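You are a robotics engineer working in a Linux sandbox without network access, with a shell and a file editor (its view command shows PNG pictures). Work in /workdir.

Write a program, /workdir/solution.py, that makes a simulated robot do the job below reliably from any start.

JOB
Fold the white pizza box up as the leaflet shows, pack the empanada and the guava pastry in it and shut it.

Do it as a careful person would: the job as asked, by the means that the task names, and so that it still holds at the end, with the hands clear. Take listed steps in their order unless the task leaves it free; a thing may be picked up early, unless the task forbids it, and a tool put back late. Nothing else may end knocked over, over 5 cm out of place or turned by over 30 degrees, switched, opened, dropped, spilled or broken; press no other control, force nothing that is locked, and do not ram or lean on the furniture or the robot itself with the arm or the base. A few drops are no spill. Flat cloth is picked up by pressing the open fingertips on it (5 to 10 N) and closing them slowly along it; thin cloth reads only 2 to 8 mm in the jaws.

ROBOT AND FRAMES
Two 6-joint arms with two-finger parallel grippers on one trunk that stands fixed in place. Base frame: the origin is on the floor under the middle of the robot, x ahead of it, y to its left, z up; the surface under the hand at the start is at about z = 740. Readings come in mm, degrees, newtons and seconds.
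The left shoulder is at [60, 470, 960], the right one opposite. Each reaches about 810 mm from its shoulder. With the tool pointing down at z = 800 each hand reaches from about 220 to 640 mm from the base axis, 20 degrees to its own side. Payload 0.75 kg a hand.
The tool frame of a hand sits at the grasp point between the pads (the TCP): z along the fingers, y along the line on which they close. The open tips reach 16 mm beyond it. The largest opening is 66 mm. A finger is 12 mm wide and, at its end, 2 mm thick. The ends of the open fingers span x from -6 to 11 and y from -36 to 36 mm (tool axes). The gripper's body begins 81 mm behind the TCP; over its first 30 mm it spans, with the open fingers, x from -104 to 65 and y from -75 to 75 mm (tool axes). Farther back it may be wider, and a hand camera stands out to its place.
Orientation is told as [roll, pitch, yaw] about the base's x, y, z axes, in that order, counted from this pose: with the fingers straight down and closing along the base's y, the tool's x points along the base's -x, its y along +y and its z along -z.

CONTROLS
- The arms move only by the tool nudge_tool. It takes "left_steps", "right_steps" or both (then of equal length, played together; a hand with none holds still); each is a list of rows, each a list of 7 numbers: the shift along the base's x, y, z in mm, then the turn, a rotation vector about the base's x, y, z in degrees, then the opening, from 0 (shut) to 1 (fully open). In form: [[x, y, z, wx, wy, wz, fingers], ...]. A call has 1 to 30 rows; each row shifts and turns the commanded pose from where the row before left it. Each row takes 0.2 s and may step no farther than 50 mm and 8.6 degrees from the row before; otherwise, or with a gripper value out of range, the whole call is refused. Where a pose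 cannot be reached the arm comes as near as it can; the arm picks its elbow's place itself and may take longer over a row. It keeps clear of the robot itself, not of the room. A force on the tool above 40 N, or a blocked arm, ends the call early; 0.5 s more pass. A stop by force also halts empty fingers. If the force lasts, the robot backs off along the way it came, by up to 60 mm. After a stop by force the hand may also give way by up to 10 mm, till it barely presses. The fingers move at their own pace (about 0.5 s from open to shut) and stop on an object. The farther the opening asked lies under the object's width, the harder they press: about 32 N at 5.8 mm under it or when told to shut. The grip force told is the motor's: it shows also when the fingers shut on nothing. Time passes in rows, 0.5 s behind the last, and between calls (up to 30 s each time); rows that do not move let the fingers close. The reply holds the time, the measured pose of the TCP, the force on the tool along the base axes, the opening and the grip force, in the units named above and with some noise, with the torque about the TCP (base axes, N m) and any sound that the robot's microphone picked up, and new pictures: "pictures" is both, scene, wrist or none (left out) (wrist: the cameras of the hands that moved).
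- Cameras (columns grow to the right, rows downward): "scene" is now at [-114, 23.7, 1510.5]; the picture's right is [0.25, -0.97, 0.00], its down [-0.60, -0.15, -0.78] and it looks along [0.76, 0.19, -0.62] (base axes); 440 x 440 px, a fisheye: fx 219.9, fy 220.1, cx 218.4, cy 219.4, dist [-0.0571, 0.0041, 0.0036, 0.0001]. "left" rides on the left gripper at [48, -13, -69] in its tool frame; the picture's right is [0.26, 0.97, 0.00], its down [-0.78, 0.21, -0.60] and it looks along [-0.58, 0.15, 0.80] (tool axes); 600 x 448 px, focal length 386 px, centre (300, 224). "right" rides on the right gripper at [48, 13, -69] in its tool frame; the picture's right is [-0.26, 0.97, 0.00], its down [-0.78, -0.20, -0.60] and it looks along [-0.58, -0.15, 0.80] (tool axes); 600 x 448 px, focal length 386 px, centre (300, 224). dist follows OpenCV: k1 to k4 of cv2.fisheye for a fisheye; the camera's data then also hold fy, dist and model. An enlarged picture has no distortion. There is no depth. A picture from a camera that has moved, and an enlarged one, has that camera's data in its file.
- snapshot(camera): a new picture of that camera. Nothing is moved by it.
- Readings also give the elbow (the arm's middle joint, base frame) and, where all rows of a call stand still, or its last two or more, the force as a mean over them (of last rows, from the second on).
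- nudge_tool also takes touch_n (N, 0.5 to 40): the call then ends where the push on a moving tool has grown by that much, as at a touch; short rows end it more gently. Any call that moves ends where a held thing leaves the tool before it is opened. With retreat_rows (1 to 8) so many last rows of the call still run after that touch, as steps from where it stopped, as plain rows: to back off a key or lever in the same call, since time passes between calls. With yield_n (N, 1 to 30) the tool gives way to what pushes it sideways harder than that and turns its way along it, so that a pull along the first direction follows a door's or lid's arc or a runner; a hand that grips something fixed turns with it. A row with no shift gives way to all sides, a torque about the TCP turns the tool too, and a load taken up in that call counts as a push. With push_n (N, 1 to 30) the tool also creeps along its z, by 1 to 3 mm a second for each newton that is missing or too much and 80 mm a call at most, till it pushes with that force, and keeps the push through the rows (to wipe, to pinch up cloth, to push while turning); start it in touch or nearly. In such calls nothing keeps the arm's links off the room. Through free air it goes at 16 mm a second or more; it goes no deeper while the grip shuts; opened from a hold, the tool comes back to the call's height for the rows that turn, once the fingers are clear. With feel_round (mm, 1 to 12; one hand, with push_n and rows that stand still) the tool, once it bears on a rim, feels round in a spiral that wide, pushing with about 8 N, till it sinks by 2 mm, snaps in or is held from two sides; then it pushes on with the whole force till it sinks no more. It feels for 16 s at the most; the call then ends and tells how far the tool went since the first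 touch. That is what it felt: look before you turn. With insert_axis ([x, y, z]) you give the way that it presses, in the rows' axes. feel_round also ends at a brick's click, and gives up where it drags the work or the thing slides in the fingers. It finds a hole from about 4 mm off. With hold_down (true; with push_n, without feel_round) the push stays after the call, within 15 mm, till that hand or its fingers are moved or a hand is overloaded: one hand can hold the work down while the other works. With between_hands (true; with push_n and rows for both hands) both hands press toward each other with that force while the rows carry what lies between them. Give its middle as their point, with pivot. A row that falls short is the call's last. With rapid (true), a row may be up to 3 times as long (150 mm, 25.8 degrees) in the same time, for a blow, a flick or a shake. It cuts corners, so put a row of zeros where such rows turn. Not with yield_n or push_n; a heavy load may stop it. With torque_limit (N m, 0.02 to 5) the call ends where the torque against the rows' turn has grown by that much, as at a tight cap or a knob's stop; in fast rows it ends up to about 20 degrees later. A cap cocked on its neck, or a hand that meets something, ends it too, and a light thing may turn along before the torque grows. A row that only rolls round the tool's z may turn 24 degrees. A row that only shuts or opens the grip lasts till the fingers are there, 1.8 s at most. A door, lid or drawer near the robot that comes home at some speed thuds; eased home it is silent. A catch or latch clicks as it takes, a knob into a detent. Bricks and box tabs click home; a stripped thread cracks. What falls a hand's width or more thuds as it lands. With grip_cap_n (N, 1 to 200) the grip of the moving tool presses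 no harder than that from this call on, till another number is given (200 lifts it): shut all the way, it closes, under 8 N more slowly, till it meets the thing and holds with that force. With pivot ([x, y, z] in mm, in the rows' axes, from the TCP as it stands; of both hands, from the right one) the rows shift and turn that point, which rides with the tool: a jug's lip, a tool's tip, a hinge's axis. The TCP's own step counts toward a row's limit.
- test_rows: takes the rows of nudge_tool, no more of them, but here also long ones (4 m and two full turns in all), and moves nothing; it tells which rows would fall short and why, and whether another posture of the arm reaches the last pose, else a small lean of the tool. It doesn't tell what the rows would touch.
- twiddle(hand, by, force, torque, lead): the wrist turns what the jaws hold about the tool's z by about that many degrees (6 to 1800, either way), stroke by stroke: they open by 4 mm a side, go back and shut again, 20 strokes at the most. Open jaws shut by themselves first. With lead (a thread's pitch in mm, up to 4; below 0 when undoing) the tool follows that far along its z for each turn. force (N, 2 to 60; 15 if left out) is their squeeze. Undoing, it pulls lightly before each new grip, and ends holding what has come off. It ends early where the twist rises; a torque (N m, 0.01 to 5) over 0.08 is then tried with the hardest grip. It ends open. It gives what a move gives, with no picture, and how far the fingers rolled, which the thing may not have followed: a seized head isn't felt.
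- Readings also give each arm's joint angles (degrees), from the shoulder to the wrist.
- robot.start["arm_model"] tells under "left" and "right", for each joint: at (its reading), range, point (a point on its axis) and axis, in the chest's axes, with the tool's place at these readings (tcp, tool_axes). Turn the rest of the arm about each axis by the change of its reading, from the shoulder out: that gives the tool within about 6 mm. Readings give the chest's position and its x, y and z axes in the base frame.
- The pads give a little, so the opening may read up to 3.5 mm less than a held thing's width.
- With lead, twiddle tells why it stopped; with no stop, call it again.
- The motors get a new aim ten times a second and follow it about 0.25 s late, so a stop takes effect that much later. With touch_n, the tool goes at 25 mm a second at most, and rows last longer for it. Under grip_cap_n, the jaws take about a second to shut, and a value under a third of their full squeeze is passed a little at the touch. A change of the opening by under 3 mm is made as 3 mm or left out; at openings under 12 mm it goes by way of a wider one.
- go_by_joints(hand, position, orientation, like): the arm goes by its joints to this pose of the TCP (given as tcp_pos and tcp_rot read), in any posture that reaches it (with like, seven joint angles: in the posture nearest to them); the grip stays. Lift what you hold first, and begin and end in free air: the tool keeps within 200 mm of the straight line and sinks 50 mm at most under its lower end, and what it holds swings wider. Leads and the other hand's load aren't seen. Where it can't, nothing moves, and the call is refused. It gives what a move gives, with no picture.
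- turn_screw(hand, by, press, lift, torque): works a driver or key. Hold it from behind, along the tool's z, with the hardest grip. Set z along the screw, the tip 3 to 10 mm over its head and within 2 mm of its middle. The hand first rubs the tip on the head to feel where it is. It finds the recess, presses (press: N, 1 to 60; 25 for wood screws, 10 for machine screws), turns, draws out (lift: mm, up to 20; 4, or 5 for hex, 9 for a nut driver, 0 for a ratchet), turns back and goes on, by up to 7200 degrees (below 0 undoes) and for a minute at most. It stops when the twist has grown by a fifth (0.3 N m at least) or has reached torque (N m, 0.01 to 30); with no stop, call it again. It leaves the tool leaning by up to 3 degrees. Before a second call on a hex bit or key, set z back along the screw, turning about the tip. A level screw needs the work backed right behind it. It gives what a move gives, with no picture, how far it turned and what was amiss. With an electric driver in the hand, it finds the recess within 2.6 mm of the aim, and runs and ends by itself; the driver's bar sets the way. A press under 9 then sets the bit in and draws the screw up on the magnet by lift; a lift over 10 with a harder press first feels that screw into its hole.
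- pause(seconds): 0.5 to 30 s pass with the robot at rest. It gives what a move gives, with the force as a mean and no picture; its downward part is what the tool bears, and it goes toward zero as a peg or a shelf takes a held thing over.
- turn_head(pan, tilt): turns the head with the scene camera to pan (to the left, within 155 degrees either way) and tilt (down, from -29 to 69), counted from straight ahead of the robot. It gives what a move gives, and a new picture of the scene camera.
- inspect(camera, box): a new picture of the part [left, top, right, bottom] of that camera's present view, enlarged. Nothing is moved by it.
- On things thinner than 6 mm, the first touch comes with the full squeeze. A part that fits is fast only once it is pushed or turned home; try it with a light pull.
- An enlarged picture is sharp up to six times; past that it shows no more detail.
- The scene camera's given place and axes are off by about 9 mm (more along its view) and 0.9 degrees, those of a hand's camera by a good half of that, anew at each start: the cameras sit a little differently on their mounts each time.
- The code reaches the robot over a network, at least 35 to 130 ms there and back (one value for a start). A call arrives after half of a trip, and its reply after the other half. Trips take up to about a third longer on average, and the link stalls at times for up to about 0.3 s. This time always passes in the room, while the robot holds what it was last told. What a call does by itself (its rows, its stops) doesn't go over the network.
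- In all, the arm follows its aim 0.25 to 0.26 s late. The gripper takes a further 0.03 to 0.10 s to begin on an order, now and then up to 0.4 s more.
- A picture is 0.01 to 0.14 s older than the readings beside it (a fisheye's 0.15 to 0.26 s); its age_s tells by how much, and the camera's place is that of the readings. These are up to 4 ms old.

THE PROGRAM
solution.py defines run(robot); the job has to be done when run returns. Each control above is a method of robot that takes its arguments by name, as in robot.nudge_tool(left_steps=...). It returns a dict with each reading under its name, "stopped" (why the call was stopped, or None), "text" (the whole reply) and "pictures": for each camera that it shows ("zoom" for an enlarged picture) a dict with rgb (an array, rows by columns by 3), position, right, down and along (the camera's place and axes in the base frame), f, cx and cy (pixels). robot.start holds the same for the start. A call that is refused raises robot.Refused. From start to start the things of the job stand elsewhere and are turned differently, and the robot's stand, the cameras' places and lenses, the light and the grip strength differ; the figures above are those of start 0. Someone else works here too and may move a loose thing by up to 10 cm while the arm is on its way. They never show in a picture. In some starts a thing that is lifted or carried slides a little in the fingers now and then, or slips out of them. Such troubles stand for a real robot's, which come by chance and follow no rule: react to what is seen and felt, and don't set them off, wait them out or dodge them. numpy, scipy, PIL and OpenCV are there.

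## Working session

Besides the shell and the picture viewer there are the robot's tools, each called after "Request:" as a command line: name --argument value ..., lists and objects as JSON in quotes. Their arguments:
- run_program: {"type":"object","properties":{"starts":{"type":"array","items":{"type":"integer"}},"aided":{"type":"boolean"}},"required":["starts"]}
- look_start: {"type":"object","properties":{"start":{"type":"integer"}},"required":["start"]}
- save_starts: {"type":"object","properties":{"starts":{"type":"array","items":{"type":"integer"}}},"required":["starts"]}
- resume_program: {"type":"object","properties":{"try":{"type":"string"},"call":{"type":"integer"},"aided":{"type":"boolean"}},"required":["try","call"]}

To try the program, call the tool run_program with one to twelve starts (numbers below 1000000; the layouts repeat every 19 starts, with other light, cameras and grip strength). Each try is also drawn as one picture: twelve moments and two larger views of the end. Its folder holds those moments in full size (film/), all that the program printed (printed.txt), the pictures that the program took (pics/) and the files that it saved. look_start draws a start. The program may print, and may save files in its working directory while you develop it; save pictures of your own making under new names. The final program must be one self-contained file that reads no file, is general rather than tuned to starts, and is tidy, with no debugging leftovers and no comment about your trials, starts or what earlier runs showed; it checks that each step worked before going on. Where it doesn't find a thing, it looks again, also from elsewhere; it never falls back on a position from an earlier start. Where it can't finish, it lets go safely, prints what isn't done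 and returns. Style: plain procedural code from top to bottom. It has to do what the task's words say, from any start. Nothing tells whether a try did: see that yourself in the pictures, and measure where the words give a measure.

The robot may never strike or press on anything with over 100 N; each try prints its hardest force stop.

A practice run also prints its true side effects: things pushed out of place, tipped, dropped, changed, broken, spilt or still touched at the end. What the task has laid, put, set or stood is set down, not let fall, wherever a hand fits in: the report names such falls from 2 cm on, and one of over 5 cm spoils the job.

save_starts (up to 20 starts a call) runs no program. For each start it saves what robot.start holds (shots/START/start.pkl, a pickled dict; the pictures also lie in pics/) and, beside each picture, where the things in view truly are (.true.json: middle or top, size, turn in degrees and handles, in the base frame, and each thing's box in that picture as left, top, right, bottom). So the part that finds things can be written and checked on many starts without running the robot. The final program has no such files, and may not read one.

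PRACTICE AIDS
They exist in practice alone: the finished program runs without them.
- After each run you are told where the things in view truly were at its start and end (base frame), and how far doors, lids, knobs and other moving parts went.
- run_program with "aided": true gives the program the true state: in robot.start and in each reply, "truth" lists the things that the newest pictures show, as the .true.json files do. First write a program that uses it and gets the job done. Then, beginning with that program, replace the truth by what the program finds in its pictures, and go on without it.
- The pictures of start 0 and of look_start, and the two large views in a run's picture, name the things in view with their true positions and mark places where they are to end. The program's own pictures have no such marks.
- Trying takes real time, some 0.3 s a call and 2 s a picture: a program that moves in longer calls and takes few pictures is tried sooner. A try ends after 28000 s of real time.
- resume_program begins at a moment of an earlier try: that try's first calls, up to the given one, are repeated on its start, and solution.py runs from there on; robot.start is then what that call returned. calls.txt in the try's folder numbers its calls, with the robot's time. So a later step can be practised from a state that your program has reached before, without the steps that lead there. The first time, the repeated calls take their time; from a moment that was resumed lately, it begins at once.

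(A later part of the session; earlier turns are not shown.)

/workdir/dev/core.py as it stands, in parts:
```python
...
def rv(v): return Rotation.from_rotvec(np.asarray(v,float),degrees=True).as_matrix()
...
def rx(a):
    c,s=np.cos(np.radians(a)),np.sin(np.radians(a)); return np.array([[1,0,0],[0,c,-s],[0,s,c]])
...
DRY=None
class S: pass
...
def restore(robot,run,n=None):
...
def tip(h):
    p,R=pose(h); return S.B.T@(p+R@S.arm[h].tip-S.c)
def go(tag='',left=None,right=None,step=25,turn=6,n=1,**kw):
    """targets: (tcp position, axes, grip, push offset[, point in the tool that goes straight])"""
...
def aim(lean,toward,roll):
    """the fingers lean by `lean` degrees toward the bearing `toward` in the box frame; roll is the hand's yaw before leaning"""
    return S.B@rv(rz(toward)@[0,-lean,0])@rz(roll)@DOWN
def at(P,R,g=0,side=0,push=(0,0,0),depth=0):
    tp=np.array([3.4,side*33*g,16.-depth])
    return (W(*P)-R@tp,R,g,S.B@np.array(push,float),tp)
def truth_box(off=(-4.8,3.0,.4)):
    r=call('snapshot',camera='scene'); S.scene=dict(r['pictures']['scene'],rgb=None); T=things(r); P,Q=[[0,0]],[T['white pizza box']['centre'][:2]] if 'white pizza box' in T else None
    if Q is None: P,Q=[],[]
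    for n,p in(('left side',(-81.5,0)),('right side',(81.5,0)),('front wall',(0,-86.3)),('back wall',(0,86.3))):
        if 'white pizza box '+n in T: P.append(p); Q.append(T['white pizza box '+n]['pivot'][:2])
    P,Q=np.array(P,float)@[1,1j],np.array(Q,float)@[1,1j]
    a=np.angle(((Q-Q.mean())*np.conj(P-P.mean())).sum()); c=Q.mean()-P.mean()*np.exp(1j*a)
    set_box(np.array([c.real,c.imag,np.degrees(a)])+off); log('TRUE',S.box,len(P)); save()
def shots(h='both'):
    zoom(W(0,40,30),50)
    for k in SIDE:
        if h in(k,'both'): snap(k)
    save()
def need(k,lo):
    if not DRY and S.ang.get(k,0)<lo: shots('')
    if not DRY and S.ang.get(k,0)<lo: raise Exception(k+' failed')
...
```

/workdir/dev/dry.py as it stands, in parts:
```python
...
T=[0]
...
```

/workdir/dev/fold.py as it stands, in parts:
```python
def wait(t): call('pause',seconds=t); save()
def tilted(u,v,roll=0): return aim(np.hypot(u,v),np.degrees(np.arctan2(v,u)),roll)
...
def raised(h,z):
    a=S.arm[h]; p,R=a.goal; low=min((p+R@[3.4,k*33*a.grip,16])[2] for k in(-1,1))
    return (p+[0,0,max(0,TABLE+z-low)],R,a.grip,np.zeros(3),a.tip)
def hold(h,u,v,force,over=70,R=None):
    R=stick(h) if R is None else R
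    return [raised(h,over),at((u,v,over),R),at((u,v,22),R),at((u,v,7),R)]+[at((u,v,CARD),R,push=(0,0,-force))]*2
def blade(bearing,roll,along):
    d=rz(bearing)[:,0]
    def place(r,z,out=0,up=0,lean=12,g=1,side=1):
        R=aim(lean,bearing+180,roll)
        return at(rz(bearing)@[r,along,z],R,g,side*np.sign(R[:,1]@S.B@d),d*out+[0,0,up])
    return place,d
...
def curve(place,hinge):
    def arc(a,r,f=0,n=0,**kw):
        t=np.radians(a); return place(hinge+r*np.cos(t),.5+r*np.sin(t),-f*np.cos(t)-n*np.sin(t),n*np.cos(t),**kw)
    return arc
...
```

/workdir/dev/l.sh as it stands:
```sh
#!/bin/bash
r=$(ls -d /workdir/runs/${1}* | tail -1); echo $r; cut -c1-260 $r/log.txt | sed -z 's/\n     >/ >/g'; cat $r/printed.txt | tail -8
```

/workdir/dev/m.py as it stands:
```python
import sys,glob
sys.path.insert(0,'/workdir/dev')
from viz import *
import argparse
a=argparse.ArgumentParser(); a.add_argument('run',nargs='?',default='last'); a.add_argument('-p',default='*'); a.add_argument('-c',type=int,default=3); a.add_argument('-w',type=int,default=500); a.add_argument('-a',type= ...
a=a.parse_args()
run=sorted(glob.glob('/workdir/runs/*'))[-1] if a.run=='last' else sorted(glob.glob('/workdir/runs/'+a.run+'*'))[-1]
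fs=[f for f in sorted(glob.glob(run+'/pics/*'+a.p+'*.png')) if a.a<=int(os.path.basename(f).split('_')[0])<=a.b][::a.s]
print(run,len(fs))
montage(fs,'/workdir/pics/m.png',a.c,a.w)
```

View /workdir/pics/m.png

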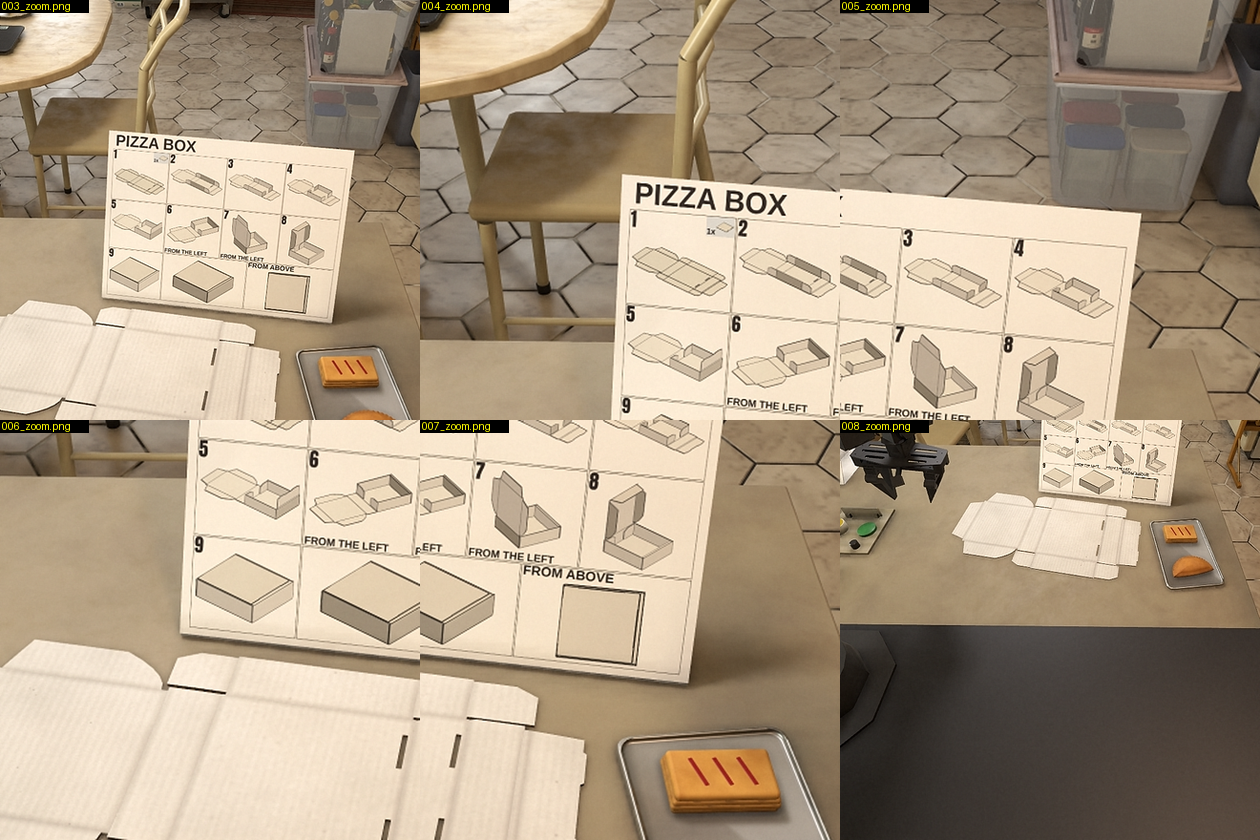

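```bash
cd /workdir/dev; cp lid.py lid_old.py; cat > lid.py <<'EOF'
def lid_frame(wall,bend):
    """Origin (on the lid's hinge) and axes of the lid in the box frame."""
    return np.array([0,86.3,1.45])+rx(wall)@[0,47.7,0],rx(wall+bend)
def gripping(frame,hinge,out,angle,point,slant,g,back=0,flip=1):
    """A grip on a panel that is folded by `angle` round a hinge of the lid; `out` points from the hinge to its edge when flat."""
    o,A=frame; out=np.array(out,float); line=np.cross(out,[0,0,1]); T=A@rv(line*angle)
    z=-(out*np.cos(np.radians(slant))+abs(line)*np.sin(np.radians(slant))); y=np.array([0,0,-1.*flip])
    return at(o+A@hinge+T@(out*point-z*back),S.B@T@np.c_[np.cross(y,z),y,z],g)
def flap_grip(wall,bend,angle=0,g=0,back=0): return gripping(lid_frame(wall,bend),[0,162,0],[0,1,0],angle,14,0,g,back)
def loosen_lid():
    place,d=blade(90,0,0)
    go('pre',step=35,turn=8,left=[raised('left',70),place(343,70,lean=6),place(343,20,lean=6)],right=hold('right',0,-14,16,70,aim(24,90,-90)))
    go('land',step=10,left=[place(343,4,lean=6),place(343,.5,0,-1,lean=6)])
    S.arm['left'].dirn*=0
    go('push',n=3,left=place(332.5,tip('left')[2]+.2,-5,0,lean=6))
    arc=curve(place,tip('left')@d-200.5)
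    go('lift',step=14,left=[arc(a,r,f,lean=l) for a,r,f,l in((1,200,5,6),(4,200,5,6),(10,199.5,5,8),(18,199,5,12),(27,198,4,16),(36,197,3,20))],rest=5)
    need('LID',15)
    go('out',left=[arc(25,200,lean=25),arc(14,204,lean=35),place(350,25,lean=45),place(345,4,lean=50)],step=20)
def raise_lid():
    place,d=blade(90,0,0)
    go('under',step=14,turn=8,left=[place(312,4,lean=52),place(308,30,lean=56),flap_grip(4,30,0,1)])
    go('grip',left=[flap_grip(4,34)]*3,grip_cap_n=200)
    need('LID',20)
    go('raise',turn=8,left=[flap_grip(*x) for x in((10,40),(30,38),(55,32),(75,27),(90,23))])
    wait(5)
    go('back',left=[flap_grip(72,20),flap_grip(54,16)])
    go('open',left=[flap_grip(54,16,0,1)]*3)
    go('out',left=flap_grip(54,16,0,1,60))
def twist_wing(s,wall,bend,slant=52,flip=1,top=148):
    def grip(angle,g,back=0):
        if DRY: pass
        return gripping(lid_frame(wall,bend),[77.5*s,123,0],[s,0,0],angle,17,slant,g,back,flip)
    go('pre',step=35,turn=8,left=[raised('left',290),grip(0,1,90)])
    go('in',left=grip(0,1))
    go('grip',left=[grip(0,0)]*3,grip_cap_n=200)
    go('twist',turn=8,left=[grip(a,0) for a in np.linspace(0,top,8)[1:]],rest=2)
    wait(7)
    go('back',turn=8,left=[grip(a,0) for a in np.linspace(top,88,4)[1:]])
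    go('open',left=[grip(88,.25)]*2)
    go('out',left=grip(88,.25,90))
def twist_flap(wall,bend,top=125):
    def grip(k,angle,g,back=0): return flap_grip(wall*k,bend*k+8*(1-k),angle,g,back)
    go('pre',step=35,turn=8,left=[raised('left',290),grip(1,0,1,60)])
    go('in',left=grip(1,0,1))
    go('grip',left=[grip(1,0,0)]*3)
    go('twist',turn=8,left=[grip(k,top*(1-k),0) for k in(.8,.6,.4,.2,0)],rest=2)
    wait(5)
    go('back',turn=8,left=[grip(k,a,0) for k,a in((.15,100),(.3,80),(.42,72))])
    go('open',left=[grip(.42,72,.3)]*2)
    go('out',left=grip(.42,72,.3,70))
EOF
cat > e6.py <<'EOF'
def main(robot):
    restore(robot,'051',94)
    truth_box(); S.folds=dict(LS=90,RS=90,FW=90,WT=90,IW=90,LBE=72,RBE=72); S.watch=list(S.folds)
    loosen_lid(); raise_lid(); shots('')
    wall,bend=(54,16) if DRY else (S.ang['BW'],S.ang['LID'])
    S.folds.update(BW=wall,LID=bend); S.watch+=['LID','FLAP']
    import os
    sl=float(os.environ.get('SL',52)); f1=float(os.environ.get('F1',1)); f2=float(os.environ.get('F2',1))
    twist_wing(1,wall,bend,sl,f1); twist_wing(-1,wall,bend,sl,f2); shots('')
    S.watch=S.watch[:-2]
    twist_flap(wall,bend); shots('')
EOF
./mk.sh core.py see.py cal.py model.py fold.py lid.py e6.py; python3 dry.py 515 v | cut -c1-150;  F1=-1 F2=-1 python3 dry.py 515 v | sed -n '13,29p' | cut -c1-150
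```

```text
  0.0 pre     n19  gap  18  | l r352 pl81 st119 lo97 999 q[  4  12 138  12  29  -6] | r r582 pl73 st119 lo54 IW12 q[ 60  57  59  17  44 139]
  4.4 land    n3   gap 235  | l r270 pl81 st113 lo82 999 q[  4  17 138  14  25  -8]
  5.6 push    n3   gap 225  | l r271 pl81 st113 lo82 999 q[  6  17 138  14  25  -5]
  6.8 lift    n12  gap 221  | l r292 pl81 st114 lo85 999 q[  4  -4 134  26  51 -12]
 10.8 out     n8   gap 231  | l r304 pl79 st107 lo34 999 q[-27  30 131  52  60 -70]
 13.0 under   n9   gap 252  | l r301 pl80 st106 lo31 999 q[-22  17 135  56  69 -62]
 15.4 grip    n3   gap 261  | l r284 pl106 st130 lo114 999 q[-19  12 135  55  67 -57]
 16.6 raise   n14  gap  47  | l r537 pl121 st138 lo142 999 q[ 57  31  67 -12 102  57]
 20.0 back    n8   gap  62  | l r511 pl179 st238 lo271 999 q[ 21  -9 122  21  61  12]
 22.2 open    n3   gap 169  | l r346 pl172 st236 lo271 999 q[ 21  -9 122  21  61  12]
 23.4 out     n3   gap 184  | l r374 pl183 st241 lo290 999 q[ 17 -13 115  20  73  13]
 24.6 pre     n7   gap 216  | l r586 pl225 st-57! lo230 999 q[ 11  48  41  28 124  14]
 26.6 in      n4   gap 148  | l r570 pl241 st-48! lo163 FLAP38 q[ 15  39  71  26 103   7]
 28.0 grip    n3   gap 170  | l r524 pl244 st-22! lo163 LID23 q[ 15  39  71  26 103   7]
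 29.2 twist   n21  gap  87  | l r535 pl124 st-21! lo170 FLAP-1! q[ 45   1 126 -39  39 -69]
 34.4 back    n9   gap  86  | l r474 pl135 st102 lo200 FLAP-1! q[ 38  23  88 -13  82 -45]
 36.8 open    n2   gap  89  | l r474 pl216 st102 lo227 LID24 q[ 38  23  88 -13  82 -45]
 37.8 out     n4   gap  91  | l r524 pl231 st108 lo248 FLAP38 q[ 41  23  71 -13  99 -47]
 39.2 pre     n16  gap 130  | l r545 pl114 st175 lo245 FLAP38 q[ 96 -45 152 -45  66 121]
 43.0 in      n4   gap 162  | l r192 pl65 st321 lo178 LID38 q[ 73 -26 157 -62  36 129]
 44.4 grip    n3   gap 182  | l r177 pl75 st324 lo178 LID21 q[ 73 -26 157 -62  36 129]
 45.6 twist   n21  gap 110  | l r400 pl76 st201 lo183 FLAP-1! q[ 34  12 109  15  87 172]!
 50.8 back    n9   gap 110  | l r400 pl93 st204 lo195 FLAP-0! q[ 56   3 117 -11  75 149]
 53.2 open    n2   gap 118  | l r366 pl88 st265 lo217 LID21 q[ 56   3 117 -11  75 149]
 54.2 out     n4   gap 130  | l r426 pl105 st272 lo238 FLAP35 q[ 59   1 102 -10  92 149]
 55.6 pre     n14  gap 153  | l r451 pl182 st255 lo324 999 q[ 17 -13 115  20  73  13]
 59.0 in      n3   gap 169  | l r364 pl172 st236 lo271 999 q[ 21  -9 122  21  61  12]
 60.2 grip    n3   gap 192  | l r346 pl179 st238 lo271 999 q[ 21  -9 122  21  61  12]
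 61.4 twist   n10  gap 121  | l r348 pl82 st108 lo54 999 q[ 38  29 121 -36  65  65]
 64.4 back    n6   gap 143  | l r334 pl83 st117 lo88 999 q[ 29   3 125 -16  61  39]
 66.2 open    n2   gap 178  | l r330 pl129 st145 lo192 999 q[ 29   3 125 -16  61  39]
 67.2 out     n3   gap 181  | l r367 pl147 st152 lo214 999 q[ 32  -2 117 -14  75  38]
time 68.4
 30.2 in      n4   gap 148  | l r566 pl241 st5! lo169 LID38 q[  15   37   73   26  103 -173]!
 31.6 grip    n3   gap 170  | l r520 pl244 st32 lo169 LID21 q[  15   37   73   26  103 -173]!
 32.8 twist   n21  gap 106  | l r530 pl157 st31 lo174 FLAP-1! q[ 44   1 125 -39  39 110]!
 38.0 back    n9   gap 106  | l r471 pl160 st103 lo202 FLAP-0! q[ 38  22  89 -13  81 134]
 40.4 open    n2   gap 119  | l r471 pl217 st103 lo216 LID21 q[ 38  22  89 -13  81 134]
 41.4 out     n4   gap 131  | l r521 pl231 st109 lo238 FLAP35 q[ 40  22  73 -13  98 133]
 42.8 pre     n16  gap 160  | l r542 pl114 st175 lo230 FLAP38 q[ 99 -44 153 -45  67 -56]!
 46.6 in      n4   gap 162  | l r190 pl63 st321 lo163 FLAP38 q[ 75 -25 158 -63  37 -47]
 48.0 grip    n3   gap 182  | l r174 pl70 st324 lo163 LID23 q[ 75 -25 158 -63  37 -47]
 49.2 twist   n21  gap  87  | l r405 pl74 st159 lo170 FLAP-1! q[ 34  14 108  15  87  -8]
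 54.4 back    n9   gap  86  | l r405 pl93 st172 lo200 FLAP-1! q[ 56   4 116 -11  75 -30]
 56.8 open    n2   gap  89  | l r370 pl88 st265 lo227 LID24 q[ 56   4 116 -11  75 -30]
 57.8 out     n4   gap  91  | l r430 pl105 st272 lo248 FLAP38 q[ 59   2 101 -10  92 -31]
 59.2 pre     n15  gap 130  | l r455 pl182 st255 lo327 999 q[ 17 -13 115  20  73  13]
 62.8 in      n3   gap 169  | l r364 pl172 st236 lo271 999 q[ 21  -9 122  21  61  12]
 64.0 grip    n3   gap 192  | l r346 pl179 st238 lo271 999 q[ 21  -9 122  21  61  12]
 65.2 twist   n10  gap 121  | l r348 pl82 st108 lo54 999 q[ 38  29 121 -36  65  65]
```

```bash
cd /workdir/dev; python3 - <<'EOF'
s=open('lid.py').read()
s=s.replace("((10,40),(30,38),(55,32),(75,27),(90,23))","((10,45),(20,60),(50,48),(75,34),(90,27))").replace("flap_grip(72,20),flap_grip(54,16)","flap_grip(72,26),flap_grip(54,25)").replace("flap_grip(54,16,","flap_grip(54,25,")
open('lid.py','w').write(s)
s=open('e6.py').read()
s=s.replace("(54,16)","(54,25)").replace("'SL',52","'SL',62").replace("'F1',1","'F1',-1")
open('e6.py','w').write(s)
EOF
./mk.sh core.py see.py cal.py model.py fold.py lid.py e6.py; python3 dry.py 515 v | cut -c1-110 | sed -n '8,26p';  F1=1 F2=-1 python3 dry.py 515 v | sed -n '12,26p' | cut -c1-110
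```

```text
 16.6 raise   n15  gap  29  | l r553 pl120 st137 lo139 999 q[ 58  36  60 -14 107  58]
 20.2 back    n8   gap  46  | l r529 pl183 st235 lo271 999 q[ 31  -5 114  10  65  28]
 22.4 open    n3   gap 146  | l r377 pl180 st241 lo290 999 q[ 31  -5 114  10  65  28]
 23.6 out     n3   gap 161  | l r408 pl193 st247 lo309 999 q[ 29  -9 107  10  77  28]
 24.8 pre     n24  gap 192  | l r567 pl241 st41 lo273 999 q[  18   37   52   20  114 -160]!
 30.2 in      n4   gap 131  | l r552 pl243 st42 lo195 LID36 q[  21   32   77   19   95 -163]
 31.6 grip    n3   gap 155  | l r510 pl245 st52 lo195 LID16 q[  21   32   77   19   95 -163]
 32.8 twist   n21  gap 100  | l r522 pl177 st50 lo198 FLAP-1! q[ 44   5 115 -26  49  95]!
 38.0 back    n9   gap 100  | l r480 pl180 st105 lo213 FLAP-1! q[ 39  23  86 -12  82 135]
 40.4 open    n2   gap 113  | l r480 pl219 st105 lo220 LID16 q[ 39  23  86 -12  82 135]
 41.4 out     n4   gap 125  | l r531 pl233 st111 lo242 FLAP26 q[ 42  24  69 -12 100 134]
 42.8 pre     n14  gap 151  | l r550 pl137 st176 lo278 999 q[ 79 -35 139 -29  63  93]
 46.2 in      n4   gap 146  | l r257 pl75 st323 lo200 LID36 q[ 67 -21 146 -36  40  96]
 47.6 grip    n3   gap 168  | l r235 pl80 st325 lo200 LID16 q[ 67 -21 146 -36  40  96]
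 48.8 twist   n21  gap 104  | l r403 pl80 st215 lo203 FLAP-1! q[  39   10  109   12   83 -178]!
 54.0 back    n9   gap 104  | l r403 pl95 st222 lo209 FLAP-1! q[ 57   5 114 -10  76 150]!
 56.4 open    n2   gap 113  | l r380 pl90 st265 lo221 LID16 q[ 57   5 114 -10  76 150]
 57.4 out     n4   gap 116  | l r440 pl107 st272 lo242 FLAP26 q[ 59   3  98  -9  93 149]
 58.8 pre     n14  gap 143  | l r463 pl184 st261 lo327 999 q[ 29  -9 107  10  77  28]
 24.8 pre     n6   gap 193  | l r572 pl241 st83 lo275 999 q[ 17  39  50  20 114  20]
 26.6 in      n4   gap 131  | l r557 pl243 st-10! lo197 FLAP24 q[21 33 75 19 95 17]
 28.0 grip    n3   gap 155  | l r515 pl245 st-0! lo197 LID19 q[21 33 75 19 95 17]
 29.2 twist   n21  gap  73  | l r528 pl143 st-0! lo201 FLAP-1! q[ 45   5 116 -27  48 -84]
 34.4 back    n9   gap  72  | l r484 pl151 st104 lo217 FLAP-1! q[ 40  24  85 -12  83 -44]
 36.8 open    n2   gap  75  | l r484 pl218 st104 lo232 FLAP16 q[ 40  24  85 -12  83 -44]
 37.8 out     n4   gap  78  | l r534 pl233 st110 lo253 FLAP30 q[ 42  25  68 -12 100 -46]
 39.2 pre     n14  gap 127  | l r553 pl137 st176 lo275 999 q[ 81 -35 139 -30  63 -85]
 42.6 in      n4   gap 146  | l r255 pl75 st323 lo197 FLAP24 q[ 69 -20 146 -37  40 -82]
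 44.0 grip    n3   gap 168  | l r232 pl80 st325 lo197 LID19 q[ 69 -20 146 -37  40 -82]
 45.2 twist   n21  gap  73  | l r408 pl80 st175 lo201 FLAP-1! q[ 39  11 107  12  83   2]
 50.4 back    n9   gap  72  | l r408 pl95 st186 lo217 FLAP-1! q[ 58   6 113 -10  76 -30]
 52.8 open    n2   gap  75  | l r384 pl90 st265 lo232 LID19 q[ 58   6 113 -10  76 -30]
 53.8 out     n4   gap  78  | l r443 pl107 st272 lo253 FLAP30 q[ 60   4  97  -9  93 -30]
 55.2 pre     n14  gap 127  | l r466 pl184 st261 lo338 999 q[ 29  -9 107  10  77  28]
```

```bash
cd /workdir/dev; cat > e6.py <<'EOF'
def main(robot):
    restore(robot,'051',94)
    truth_box(); S.folds=dict(LS=90,RS=90,FW=90,WT=90,IW=90,LBE=72,RBE=72); S.watch=list(S.folds)
    loosen_lid(); raise_lid(); shots('')
    for s in(1,-1):
        wall,bend=(54,25) if DRY else (S.ang['BW'],S.ang['LID'])
        twist_wing(s,wall,bend,62,s,145); shots('')
    wall,bend=(54,25) if DRY else (S.ang['BW'],S.ang['LID'])
    twist_flap(wall,bend); shots('')
EOF
./mk.sh core.py see.py cal.py model.py fold.py lid.py e6.py; python3 dry.py 600
```

```text
time 68.2
```

Request:
resume_program --try "051_start9" --call 94 --aided true

```text
start 9: the program ran to its end; ended at 223 s after 9 calls; force stops 1, the hardest at 46 N; side effects: takeout is still touched; takeout flap is still touched; picture: runs/059_start9/film.png
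truly, at the start (base frame, mm): white pizza box middle [366.0, 150.0, 741.0], turned -13.0 degrees; empanada middle [306.0, -184.0, 755.0], turned -84.0 degrees; white pizza box inside top [367.0, 152.0, 743.0], turned -13.0 degrees; guava pastry middle [406.0, -183.0, 755.0], turned -94.0 degrees; small baking sheet middle [356.0, -184.0, 744.0], turned -90.0 degrees; white pizza box inner wall middle [330.0, -11.0, 741.0], turned to 0.0 degrees (shut 90.0, open 0.0); white pizza box wall top middle [336.0, 16.0, 741.0], turned to -0.0 degrees (shut 90.0, open 0.0); white pizza box front wall middle [342.0, 42.0, 741.0], turned to -0.0 degrees (shut 90.0, open 0.0); white pizza box right front ear middle [444.0, 17.0, 741.0], turned to -0.0 degrees (shut 90.0, open 0.0); white pizza box left side middle [263.0, 174.0, 741.0], turned to 0.0 degrees (shut 90.0, open 0.0); white pizza box left front ear middle [239.0, 64.0, 741.0], turned to -0.0 degrees (shut 90.0, open 0.0); white pizza box back wall middle [391.0, 258.0, 741.0], turned to -0.0 degrees (shut 90.0, open 0.0); white pizza box right side middle [469.0, 127.0, 741.0], turned to 0.0 degrees (shut 90.0, open 0.0); white pizza box left back ear middle [288.0, 281.0, 741.0], turned to 0.0 degrees (shut 90.0, open 0.0); white pizza box right back ear middle [494.0, 235.0, 741.0], turned to 0.0 degrees (shut 90.0, open 0.0); white pizza box lid middle [414.0, 361.0, 741.0], turned to 0.0 degrees (shut 90.0, open 0.0)
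truly, at the end (base frame, mm): white pizza box middle [338.0, 89.0, 749.0], turned 2.0 degrees; empanada middle [306.0, -184.0, 755.0], turned -84.0 degrees; white pizza box inside top [338.0, 90.0, 751.0], turned 2.0 degrees; guava pastry middle [406.0, -183.0, 755.0], turned -94.0 degrees; white pizza box left side middle [256.0, 84.0, 774.0], turned to 88.5 degrees (shut 90.0, open 0.0); white pizza box right side middle [421.0, 89.0, 773.0], turned to 88.4 degrees (shut 90.0, open 0.0); white pizza box back wall middle [335.0, 199.0, 762.0], turned to 8.1 degrees (shut 90.0, open 0.0); small baking sheet middle [356.0, -184.0, 744.0], turned -90.0 degrees; pizza box leaflet middle [715.0, 100.0, 873.0], turned -88.0 degrees
truly, parts that move: white pizza box inner wall turns from 90 (shut) to 0 (open) degrees: 0 at the start, 0 to 99.6 on the way, 99.5 at the end; white pizza box wall top turns from 90 (shut) to 0 (open) degrees: -0 at the start, -0 to 79.5 on the way, 79.5 at the end; white pizza box front wall turns from 90 (shut) to 0 (open) degrees: -0 at the start, -0 to 89.5 on the way, 89.5 at the end; white pizza box right front ear turns from 90 (shut) to 0 (open) degrees: -0 at the start, -0 to -0 on the way, -0 at the end; white pizza box left side turns from 90 (shut) to 0 (open) degrees: 0 at the start, 0 to 89.6 on the way, 88.5 at the end; white pizza box left front ear turns from 90 (shut) to 0 (open) degrees: -0 at the start, -0 to -0 on the way, -0 at the end; white pizza box back wall turns from 90 (shut) to 0 (open) degrees: -0 at the start, -0 to 10.1 on the way, 8.1 at the end; white pizza box right side turns from 90 (shut) to 0 (open) degrees: 0 at the start, 0 to 89.2 on the way, 88.4 at the end
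```

```bash
cd /workdir; dev/l.sh; python3 dev/m.py last -p zoom -c 4 -w 320
```

```text
/workdir/runs/059_start9
TRUE [331.8 113.4   1.4] 5
96 pre l at 0.7,343.7,20.6 err 0.7,0.7,0.6 F 2,1,2 w66/0 r268 
96 pre r at -2.0,-15.2,2.7 err -2.0,-1.2,-0.2 F -4,-7,27 w0/26 r551  > box=(335,113,741,1,0)
97 land l at 0.3,343.0,0.5 err 0.3,-0.0,0.0 F 2,2,13 w66/0 r267 
98 push l at -0.5,338.0,1.1 err -0.5,5.5,0.3 F -5,15,3 w66/0 r268 
99 lift l at -0.1,295.2,117.3 err -0.1,-1.6,1.0 F 1,0,-7 w66/0 r289  > BW=9.9 LID=26 FLAP=2.9
100 out l at -0.4,344.9,3.7 err -0.4,-0.1,-0.3 F -5,-4,4 w66/0 r299  > BW=0.0 LID=4.5 FLAP=1.3 box=(336,113,741,1,0)
101 under l at -2.6,279.9,101.5 err -2.6,0.1,-1.7 F 7,2,-7 w66/0 r281  > BW=7.1 LID=16 box=(336,114,741,1,0)
102 grip l at -1.7,273.6,111.6 err -1.7,1.0,-1.6 F 4,3,-0 w2/33 r278  > BW=10 LID=26
   text: ['stopped in row 13 (right hand): the force on the tool passed its limit at 46 N (the readings are from after the stop); the commanded pose is now the measured one']
103 raise l at 1.0,80.1,197.6 err 0.0,0.0,0.0 F 8,-10,0 w2/33 r472 STOP > LS=88 BW=8.1 LID=86 FLAP=5.2 box=(338,89,749,1,5)
CRASH Exception('stopped') [('run', 177), ('main', 510), ('raise_lid', 480), ('go', 126)]
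/workdir/runs/059_start9 0Traceback (most recent call last):
  File "/workdir/dev/m.py", line 10, in <module>
    montage(fs,'/workdir/pics/m.png',a.c,a.w)
    ~~~~~~~^^^^^^^^^^^^^^^^^^^^^^^^^^^^^^^^^^
  File "/workdir/dev/viz.py", line 26, in montage
    h=max(i.height for i in ims)
ValueError: max() iterable argument is empty
```

```bash
cd /workdir/dev; cat >> lid.py <<'EOF'
def crease_ear(s,top=122):
    R=tilted(15 if s>0 else -5,-20)
    def arc(a,z=45,r=35):
        t=np.radians(a); return at((s*(83-r*np.sin(t)),83.5+r*np.cos(t),z),R,depth=25)
    go('ear',step=35,turn=8,left=[raised('left',70),arc(25,95,42),arc(25,45,42)],right=hold('right',0,-14,16,70,aim(24,90,-90)) if s>0 else None)
    go('ear',step=14,rest=2,left=[arc(a) for a in(50,75,95,110,top)])
    wait(7)
    go('off',step=25,left=[arc(95),arc(65),arc(45),arc(45,95)])
EOF
python3 - <<'EOF'
s=open('lid.py').read()
s=s.replace(",right=hold('right',0,-14,16,70,aim(24,90,-90)))\n    go('land'",")\n    go('land'")
s=s.replace("(36,197,3,20))],rest=5)","(36,197,3,20),(44,197,2,26))],rest=5)").replace("arc(25,200,lean=25),arc(14,204,lean=35)","arc(30,200,lean=28),arc(16,204,lean=35)")
open('lid.py','w').write(s)
s=open('e6.py').read()
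s=s.replace("    loosen_lid(); raise","    S.watch=S.watch[:5]; crease_ear(1); crease_ear(-1); shots(''); need('LBE',84); need('RBE',84)\n    loosen_lid(); raise")
open('e6.py','w').write(s)
EOF
./mk.sh core.py see.py cal.py model.py fold.py lid.py e6.py; python3 dry.py 600 v | head -9 | cut -c1-170
```

```text
  0.0 ear     n19  gap  18  | l r352 pl82 st162 lo78 RS26 q[ 30  23 125  46  13 -13] | r r582 pl73 st204 lo54 IW12 q[ 60  57  59  17  44 139]
  4.4 ear     n7   gap  20  | l r356 pl113 st167 lo78 RS12 q[ 39  26 119  28  12  13]!
  6.8 off     n5   gap  34  | l r342 pl113 st169 lo78 RS17 q[ 32  15 124  25  19  11]!
  8.4 ear     n7   gap  80  | l r337 pl24 st184 lo84 LS26 q[ 37  16 137  47  26  -5]
 10.4 ear     n7   gap  30  | l r324 pl29 st236 lo84 LS16 q[ 43  21 127  41  27   8]
 12.8 off     n5   gap  39  | l r318 pl31 st236 lo84 LS17 q[ 38   9 133  34  35  11]
 14.4 pre     n10  gap  88  | l r297 pl65 st204 lo101 999 q[  4  12 138  12  29  -6]
 17.0 land    n3   gap 235  | l r270 pl81 st198 lo82 999 q[  4  17 138  14  25  -8]
 18.2 push    n3   gap 225  | l r271 pl81 st198 lo82 999 q[  6  17 138  14  25  -5]
```

```bash
cd /workdir/dev; sed -i 's/R=tilted(15 if s>0 else -5,-20)/R=tilted(19 if s>0 else -5,-22)/' lid.py; ./mk.sh core.py see.py cal.py model.py fold.py lid.py e6.py; python3 dry.py 600
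```

```text
  0.0 ear     n19  gap  18  | l r352 pl82 st170 lo72 RS27 q[ 30  23 128  78   9 -45]! | r r582 pl73 st204 lo54 IW12 q[ 60  57  59  17  44 139]
  4.4 ear     n7   gap  22  | l r343 pl107 st175 lo72 RS13 q[ 39  25 122  50   6  -8]!
  6.8 off     n5   gap  35  | l r329 pl107 st177 lo72 RS18 q[ 33  14 127  35  13   2]!
time 81.60000000000002
```

Request:
resume_program --try "051_start9" --call 94 --aided true

```text
start 9: the program ran to its end; ended at 328 s after 50 calls; force stops 0; side effects: takeout is still touched; picture: runs/060_start9/film.png
truly, at the start (base frame, mm): white pizza box middle [366.0, 150.0, 741.0], turned -13.0 degrees; empanada middle [306.0, -184.0, 755.0], turned -84.0 degrees; white pizza box inside top [367.0, 152.0, 743.0], turned -13.0 degrees; guava pastry middle [406.0, -183.0, 755.0], turned -94.0 degrees; small baking sheet middle [356.0, -184.0, 744.0], turned -90.0 degrees; white pizza box inner wall middle [330.0, -11.0, 741.0], turned to 0.0 degrees (shut 90.0, open 0.0); white pizza box wall top middle [336.0, 16.0, 741.0], turned to -0.0 degrees (shut 90.0, open 0.0); white pizza box front wall middle [342.0, 42.0, 741.0], turned to -0.0 degrees (shut 90.0, open 0.0); white pizza box right front ear middle [444.0, 17.0, 741.0], turned to -0.0 degrees (shut 90.0, open 0.0); white pizza box left side middle [263.0, 174.0, 741.0], turned to 0.0 degrees (shut 90.0, open 0.0); white pizza box left front ear middle [239.0, 64.0, 741.0], turned to -0.0 degrees (shut 90.0, open 0.0); white pizza box back wall middle [391.0, 258.0, 741.0], turned to -0.0 degrees (shut 90.0, open 0.0); white pizza box right side middle [469.0, 127.0, 741.0], turned to 0.0 degrees (shut 90.0, open 0.0); white pizza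 box left back ear middle [288.0, 281.0, 741.0], turned to 0.0 degrees (shut 90.0, open 0.0); white pizza box right back ear middle [494.0, 235.0, 741.0], turned to 0.0 degrees (shut 90.0, open 0.0); white pizza box lid middle [414.0, 361.0, 741.0], turned to 0.0 degrees (shut 90.0, open 0.0)
truly, at the end (base frame, mm): white pizza box middle [337.0, 114.0, 741.0], turned 1.0 degrees; empanada middle [306.0, -184.0, 755.0], turned -84.0 degrees; white pizza box inside top [337.0, 116.0, 743.0], turned 1.0 degrees; guava pastry middle [406.0, -183.0, 755.0], turned -94.0 degrees; white pizza box inner wall middle [338.0, 35.0, 767.0], turned to 99.4 degrees (shut 90.0, open 0.0); white pizza box front wall middle [338.0, 27.0, 766.0], turned to 89.5 degrees (shut 90.0, open 0.0); white pizza box wall top middle [338.0, 31.0, 790.0], turned to 79.6 degrees (shut 90.0, open 0.0); white pizza box left front ear middle [286.0, 30.0, 766.0], turned to 89.6 degrees (shut 90.0, open 0.0); white pizza box lid flap middle [332.0, 385.0, 852.0], turned to 68.8 degrees (shut 90.0, open 0.0); white pizza box right side middle [419.0, 116.0, 766.0], turned to 88.9 degrees (shut 90.0, open 0.0); white pizza box left side middle [255.0, 113.0, 766.0], turned to 89.5 degrees (shut 90.0, open 0.0); white pizza box right back ear middle [391.0, 196.0, 766.0], turned to 95.8 degrees (shut 90.0, open 0.0); white pizza box left back ear middle [281.0, 197.0, 766.0], turned to 88.6 degrees (shut 90.0, open 0.0); white pizza box back wall middle [335.0, 225.0, 746.0], turned to 9.8 degrees (shut 90.0, open 0.0); white pizza box lid middle [333.0, 318.0, 791.0], turned to 20.9 degrees (shut 90.0, open 0.0); white pizza box right lid wing middle [413.0, 313.0, 809.0], turned to 81.9 degrees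 (shut 90.0, open 0.0)
truly, parts that move: white pizza box inner wall turns from 90 (shut) to 0 (open) degrees: 0 at the start, 0 to 99.6 on the way, 99.4 at the end; white pizza box wall top turns from 90 (shut) to 0 (open) degrees: -0 at the start, -0 to 79.6 on the way, 79.6 at the end; white pizza box front wall turns from 90 (shut) to 0 (open) degrees: -0 at the start, -0 to 89.5 on the way, 89.5 at the end; white pizza box right front ear turns from 90 (shut) to 0 (open) degrees: -0 at the start, -0 to -0 on the way, -0 at the end; white pizza box left side turns from 90 (shut) to 0 (open) degrees: 0 at the start, 0 to 89.6 on the way, 89.5 at the end; white pizza box left front ear turns from 90 (shut) to 0 (open) degrees: -0 at the start, -0 to 89.6 on the way, 89.6 at the end; white pizza box back wall turns from 90 (shut) to 0 (open) degrees: -0 at the start, -0 to 85.9 on the way, 9.8 at the end; white pizza box right side turns from 90 (shut) to 0 (open) degrees: 0 at the start, 0 to 89.2 on the way, 88.9 at the end
```

```bash
cd /workdir; dev/l.sh; python3 dev/m.py last -p zoom -c 4 -w 320
```

```text
/workdir/runs/060_start9
TRUE [331.8 113.4   1.4] 5
96 ear l at 66.1,122.3,46.8 err 0.9,0.8,1.8 F 0,1,2 w0/26 r320 
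96 ear r at -2.0,-15.2,2.7 err -2.0,-1.2,-0.2 F -4,-7,27 w0/26 r551  > box=(335,114,741,1,0)
97 ear l at 53.0,65.1,44.2 err -0.3,0.2,-0.8 F -6,6,4 w0/26 r345 
99 off l at 58.7,108.3,96.1 err 0.5,0.1,1.1 F -2,-0,-5 w0/26 r324 
100 ear l at -65.6,123.5,45.7 err -0.4,1.9,0.7 F 3,-1,3 w0/26 r274 
101 ear l at -52.0,65.0,44.6 err 1.3,0.1,-0.4 F -3,5,3 w0/26 r323 
103 off l at -58.3,108.2,95.2 err -0.0,-0.1,0.2 F -1,0,-7 w0/26 r293  > LBE=89 RBE=96
105 pre l at -0.6,343.4,20.2 err -0.6,0.4,0.2 F 3,-1,4 w66/0 r267  > box=(336,114,741,1,0)
106 land l at 0.1,343.5,0.6 err 0.1,0.5,0.1 F -3,1,11 w66/0 r268 
107 push l at -0.4,338.5,1.2 err -0.4,6.0,0.4 F -8,17,2 w66/0 r268 
108 lift l at 0.8,281.6,140.8 err 0.8,1.9,3.4 F -2,3,-4 w66/0 r295  > LID=44 FLAP=3.3
109 out l at -0.6,345.0,4.9 err -0.6,-0.0,0.9 F -5,-2,4 w66/0 r298  > LID=12 FLAP=1.1
110 under l at -1.6,279.2,102.6 err -1.6,-0.6,-0.6 F 6,2,-7 w66/0 r282  > BW=2.6 LID=22
111 grip l at -0.9,273.3,112.3 err -0.9,0.8,-0.8 F 6,5,0 w2/33 r279  > BW=5.9 LID=32 FLAP=0.0
112 raise l at 0.0,9.0,202.5 err 0.0,2.6,-3.5 F -8,15,-5 w2/33 r555  > LBE=89 BW=85 LID=33
114 back l at 0.4,147.1,212.8 err 0.4,-0.8,-0.0 F 10,-5,-2 w2/33 r378  > LBE=89 BW=57 LID=22
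115 open l at -0.6,149.1,213.8 err -0.6,1.2,1.0 F -4,3,-3 w66/0 r378  > BW=48 LID=23
116 out l at 0.3,160.6,273.0 err 0.3,1.3,1.3 F 0,-2,-6 w66/0 r408  > BW=40 LID=24
118 pre l at 135.8,213.6,212.5 err -1.0,0.6,-0.8 F -15,1,-3 w66/0 r533 
119 in l at 93.8,177.8,141.4 err -0.7,0.1,-0.7 F 13,-2,-3 w66/0 r482 
120 grip l at 93.0,177.8,140.2 err -1.5,0.2,-2.0 F 12,-1,-0 w2/33 r480  > LID=24
121 twist l at 65.3,172.4,147.5 err 1.7,3.5,1.1 F 11,-7,-4 w2/34 r317  > BW=49 LID=10 FLAP=-20 RW=138
123 back l at 77.8,164.2,149.4 err -0.3,1.8,-0.3 F -8,6,-0 w2/33 r428  > BW=45 LID=18 FLAP=-8.7 RW=87 box=(336,115,741,1,0)
124 open l at 77.4,163.0,149.5 err -0.7,0.6,-0.2 F -8,4,-2 w17/0 r429  > BW=39 RW=82
125 out l at 78.6,160.4,239.8 err -1.0,0.5,0.2 F 0,1,-6 w17/0 r468 
127 pre l at -136.1,230.3,209.0 err 0.6,-0.5,5.7 F 5,-4,3 w66/0 r150 
128 in l at -93.9,188.2,138.8 err 0.6,-0.3,2.9 F -1,-0,4 w66/0 r125 
129 grip l at -93.8,187.4,138.2 err 0.7,-1.1,2.2 F -1,1,1 w2/33 r125  > BW=41 LID=20 LW=0.8
130 twist l at -64.7,185.1,140.3 err -1.1,4.9,-0.8 F -10,8,1 w2/33 r333  > BW=45 LID=11 FLAP=-23 LW=139 box=(336,114,741,1,0)
132 back l at -76.9,175.7,146.1 err 1.2,1.6,1.2 F 7,-5,-3 w2/33 r290  > BW=46 LID=12 FLAP=-10 LW=88 box=(337,114,741,1,0)
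133 open l at -77.4,174.7,146.3 err 0.7,0.6,1.4 F -1,1,2 w17/0 r290  > BW=39 LID=16 LW=82
134 out l at -78.2,182.5,236.8 err 1.4,1.9,2.1 F 0,-1,-7 w17/0 r338 
136 pre l at 1.0,258.2,225.9 err 1.0,0.0,0.6 F 2,-0,5 w66/0 r325 
137 in l at 0.1,224.9,177.1 err 0.1,1.1,1.0 F 0,0,5 w66/0 r298 
138 grip l at 0.0,223.7,176.2 err 0.0,-0.2,0.1 F -6,-2,-4 w2/33 r298  > BW=38 LID=18 FLAP=-2.8
139 twist l at -0.0,289.0,35.3 err -0.0,4.1,1.0 F -4,7,5 w2/33 r349  > LID=8.7 FLAP=125
141 back l at 0.2,273.0,105.7 err 0.2,0.1,1.4 F -0,0,-1 w2/33 r310  > LID=21 FLAP=69
142 open l at -0.7,273.3,105.5 err -0.7,0.3,1.2 F -5,2,2 w20/0 r310 
143 out l at -0.5,261.4,173.9 err -0.5,0.3,0.5 F 0,1,-7 w20/0 r342  > BW=9.8
/workdir/runs/060_start9 5
```

View /workdir/pics/m.png

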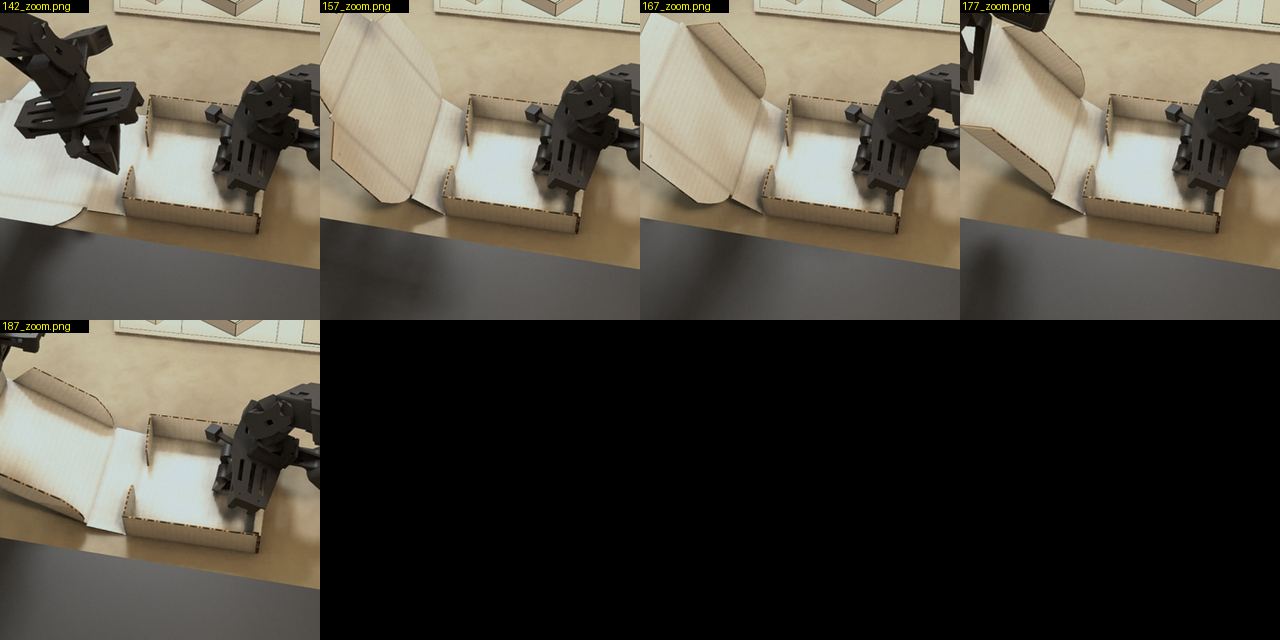

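```bash
cd /workdir/dev; cat >> lid.py <<'EOF'
def shut_lid(wall,bend):
    def horn(v,z,force=0,gap=20): return at((0,v,z),aim(42,90,0),gap/66,1,(0,0,-force))
    def stick(wall,bend,lean,clear=0,force=0,along=128):
        o,A=lid_frame(wall,bend)
        return at(o+A@[0,along,-4-clear],aim(lean,-90,90),push=A@[0,0,force])
    go('pre',step=35,turn=8,right=[raised('right',80),horn(-105,80),horn(-95,57)],left=[raised('left',190),at((0,330,190),aim(55,-90,90)),stick(wall,bend,58,25,0,200),stick(wall,bend,58,25)])
    go('horn',step=8,right=[horn(-72,57),horn(-73,46,10)],rest=2,pictures='wrist')
    go('shut',step=20,left=[stick(w,b,55,0,1.5) for w,b in((wall+15,bend+3),(45,28),(70,32),(86,38))],pictures='wrist'); shots('')
    for b,lean in((50,48),(60,42),(68,36),(74,33),(79,30),(84,30)):
        go('shut',step=8,left=stick(88,b,lean,0,2),pictures='wrist'); shots('right' if b>65 else '')
    go('out',step=10,right=[horn(-73,48),horn(-95,72),horn(-130,90)])
    go('home',step=5,left=stick(90,90,30,-2.5,8),rest=3); shots('')
    wait(5); shots('')
    go('off',step=10,left=stick(90,90,30,90)); shots('')
    wait(20); shots('')
EOF
cat > e6.py <<'EOF'
def main(robot):
    restore(robot,'060',144)
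    truth_box(); S.folds=dict(LS=90,RS=90,FW=90,WT=90,IW=90,LBE=90,RBE=90); S.watch=list(S.folds)
    shut_lid(10,21)
EOF
./mk.sh core.py see.py cal.py model.py fold.py lid.py e6.py; python3 dry.py 600 v| cut -c1-170; tail -3 ../runs/060_start9/calls.txt
```

```text
  0.0 pre     n23  gap 186  | l r360 pl63 st226 lo15 999 q[-18  29 136  65  63  16] | r r554 pl76 st190 lo72 IW28 q[ 50  37  99  70  28 -10]
  5.2 horn    n5   gap 326  | r r456 pl90 st187 lo61 WT15 q[52 41 94 68 27 -7]
  7.2 shut    n17  gap 108  | l r315 pl64 st231 lo33 999 q[ 30  10 129  86  44  53]
 11.2 shut    n5   gap  84  | l r339 pl114 st250 lo128 999 q[ 37  13 123  78  37  64]
 12.8 shut    n3   gap  72  | l r357 pl108 st247 lo126 999 q[ 40  16 119  67  33  76]
 14.0 shut    n3   gap  58  | l r375 pl103 st245 lo126 999 q[ 43  19 115  54  31  91]
 15.2 shut    n2   gap  49  | l r384 pl97 st242 lo121 999 q[ 45  21 113  48  30  97]
 16.2 shut    n2   gap  42  | l r393 pl93 st240 lo118 999 q[ 46  23 110  42  30 104]
 17.2 shut    n2   gap  36  | l r393 pl87 st236 lo107 999 q[ 46  25 110  44  29 102]
 18.2 out     n9   gap  35  | r r456 pl90 st188 lo63 WT17 q[ 47  29 105  67  31 -10]
 20.6 home    n5   gap  88  | l r395 pl77 st230 lo87 999 q[ 47  28 110  47  27  98]
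 22.8 off     n10  gap  83  | l r409 pl81 st233 lo96 999 q[ 47  16 106  32  39 116]
time 25.4
142 326.7 s nudge_tool
143 327.9 s nudge_tool
144 328.0 s inspect
```

Request:
resume_program --try "060_start9" --call 144 --aided true

```text
start 9: the program ran to its end; ended at 343 s after 8 calls; force stops 1, the hardest at 40 N; side effects: takeout front is still touched; takeout inner is still touched; takeout lid is still touched; picture: runs/061_start9/film.png
truly, at the start (base frame, mm): white pizza box middle [366.0, 150.0, 741.0], turned -13.0 degrees; empanada middle [306.0, -184.0, 755.0], turned -84.0 degrees; white pizza box inside top [367.0, 152.0, 743.0], turned -13.0 degrees; guava pastry middle [406.0, -183.0, 755.0], turned -94.0 degrees; small baking sheet middle [356.0, -184.0, 744.0], turned -90.0 degrees; white pizza box inner wall middle [330.0, -11.0, 741.0], turned to 0.0 degrees (shut 90.0, open 0.0); white pizza box wall top middle [336.0, 16.0, 741.0], turned to -0.0 degrees (shut 90.0, open 0.0); white pizza box front wall middle [342.0, 42.0, 741.0], turned to -0.0 degrees (shut 90.0, open 0.0); white pizza box right front ear middle [444.0, 17.0, 741.0], turned to -0.0 degrees (shut 90.0, open 0.0); white pizza box left side middle [263.0, 174.0, 741.0], turned to 0.0 degrees (shut 90.0, open 0.0); white pizza box left front ear middle [239.0, 64.0, 741.0], turned to -0.0 degrees (shut 90.0, open 0.0); white pizza box back wall middle [391.0, 258.0, 741.0], turned to -0.0 degrees (shut 90.0, open 0.0); white pizza box right side middle [469.0, 127.0, 741.0], turned to 0.0 degrees (shut 90.0, open 0.0); white pizza box left back ear middle [288.0, 281.0, 741.0], turned to 0.0 degrees (shut 90.0, open 0.0); white pizza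 box right back ear middle [494.0, 235.0, 741.0], turned to 0.0 degrees (shut 90.0, open 0.0); white pizza box lid middle [414.0, 361.0, 741.0], turned to 0.0 degrees (shut 90.0, open 0.0)
truly, at the end (base frame, mm): white pizza box middle [344.0, 104.0, 761.0], turned -3.0 degrees; empanada middle [306.0, -184.0, 755.0], turned -84.0 degrees; white pizza box inside top [344.0, 105.0, 763.0], turned -3.0 degrees; guava pastry middle [406.0, -183.0, 755.0], turned -94.0 degrees; white pizza box front wall middle [340.0, 14.0, 765.0], turned to 89.5 degrees (shut 90.0, open 0.0); white pizza box inner wall middle [341.0, 20.0, 768.0], turned to 99.1 degrees (shut 90.0, open 0.0); white pizza box wall top middle [340.0, 11.0, 789.0], turned to 79.9 degrees (shut 90.0, open 0.0); white pizza box lid middle [345.0, 121.0, 878.0], turned to 51.4 degrees (shut 90.0, open 0.0); white pizza box lid flap middle [342.0, 40.0, 917.0], turned to 68.8 degrees (shut 90.0, open 0.0); white pizza box left lid wing middle [263.0, 112.0, 866.0], turned to 76.3 degrees (shut 90.0, open 0.0); white pizza box right side middle [426.0, 95.0, 785.0], turned to 88.7 degrees (shut 90.0, open 0.0); white pizza box left side middle [262.0, 102.0, 785.0], turned to 88.3 degrees (shut 90.0, open 0.0); white pizza box back wall middle [348.0, 187.0, 805.0], turned to 78.5 degrees (shut 90.0, open 0.0); small baking sheet middle [356.0, -184.0, 744.0], turned -90.0 degrees; pizza box leaflet middle [715.0, 100.0, 873.0], turned -88.0 degrees
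truly, parts that move: white pizza box inner wall turns from 90 (shut) to 0 (open) degrees: 0 at the start, 0 to 99.6 on the way, 99.1 at the end; white pizza box wall top turns from 90 (shut) to 0 (open) degrees: -0 at the start, -0 to 80.1 on the way, 79.9 at the end; white pizza box front wall turns from 90 (shut) to 0 (open) degrees: -0 at the start, -0 to 89.5 on the way, 89.5 at the end; white pizza box right front ear turns from 90 (shut) to 0 (open) degrees: -0 at the start, -0 to -0 on the way, -0 at the end; white pizza box left side turns from 90 (shut) to 0 (open) degrees: 0 at the start, 0 to 89.6 on the way, 88.3 at the end; white pizza box left front ear turns from 90 (shut) to 0 (open) degrees: -0 at the start, -0 to 89.6 on the way, 89.6 at the end; white pizza box back wall turns from 90 (shut) to 0 (open) degrees: -0 at the start, -0 to 85.9 on the way, 78.5 at the end; white pizza box right side turns from 90 (shut) to 0 (open) degrees: 0 at the start, 0 to 89.2 on the way, 88.7 at the end
```

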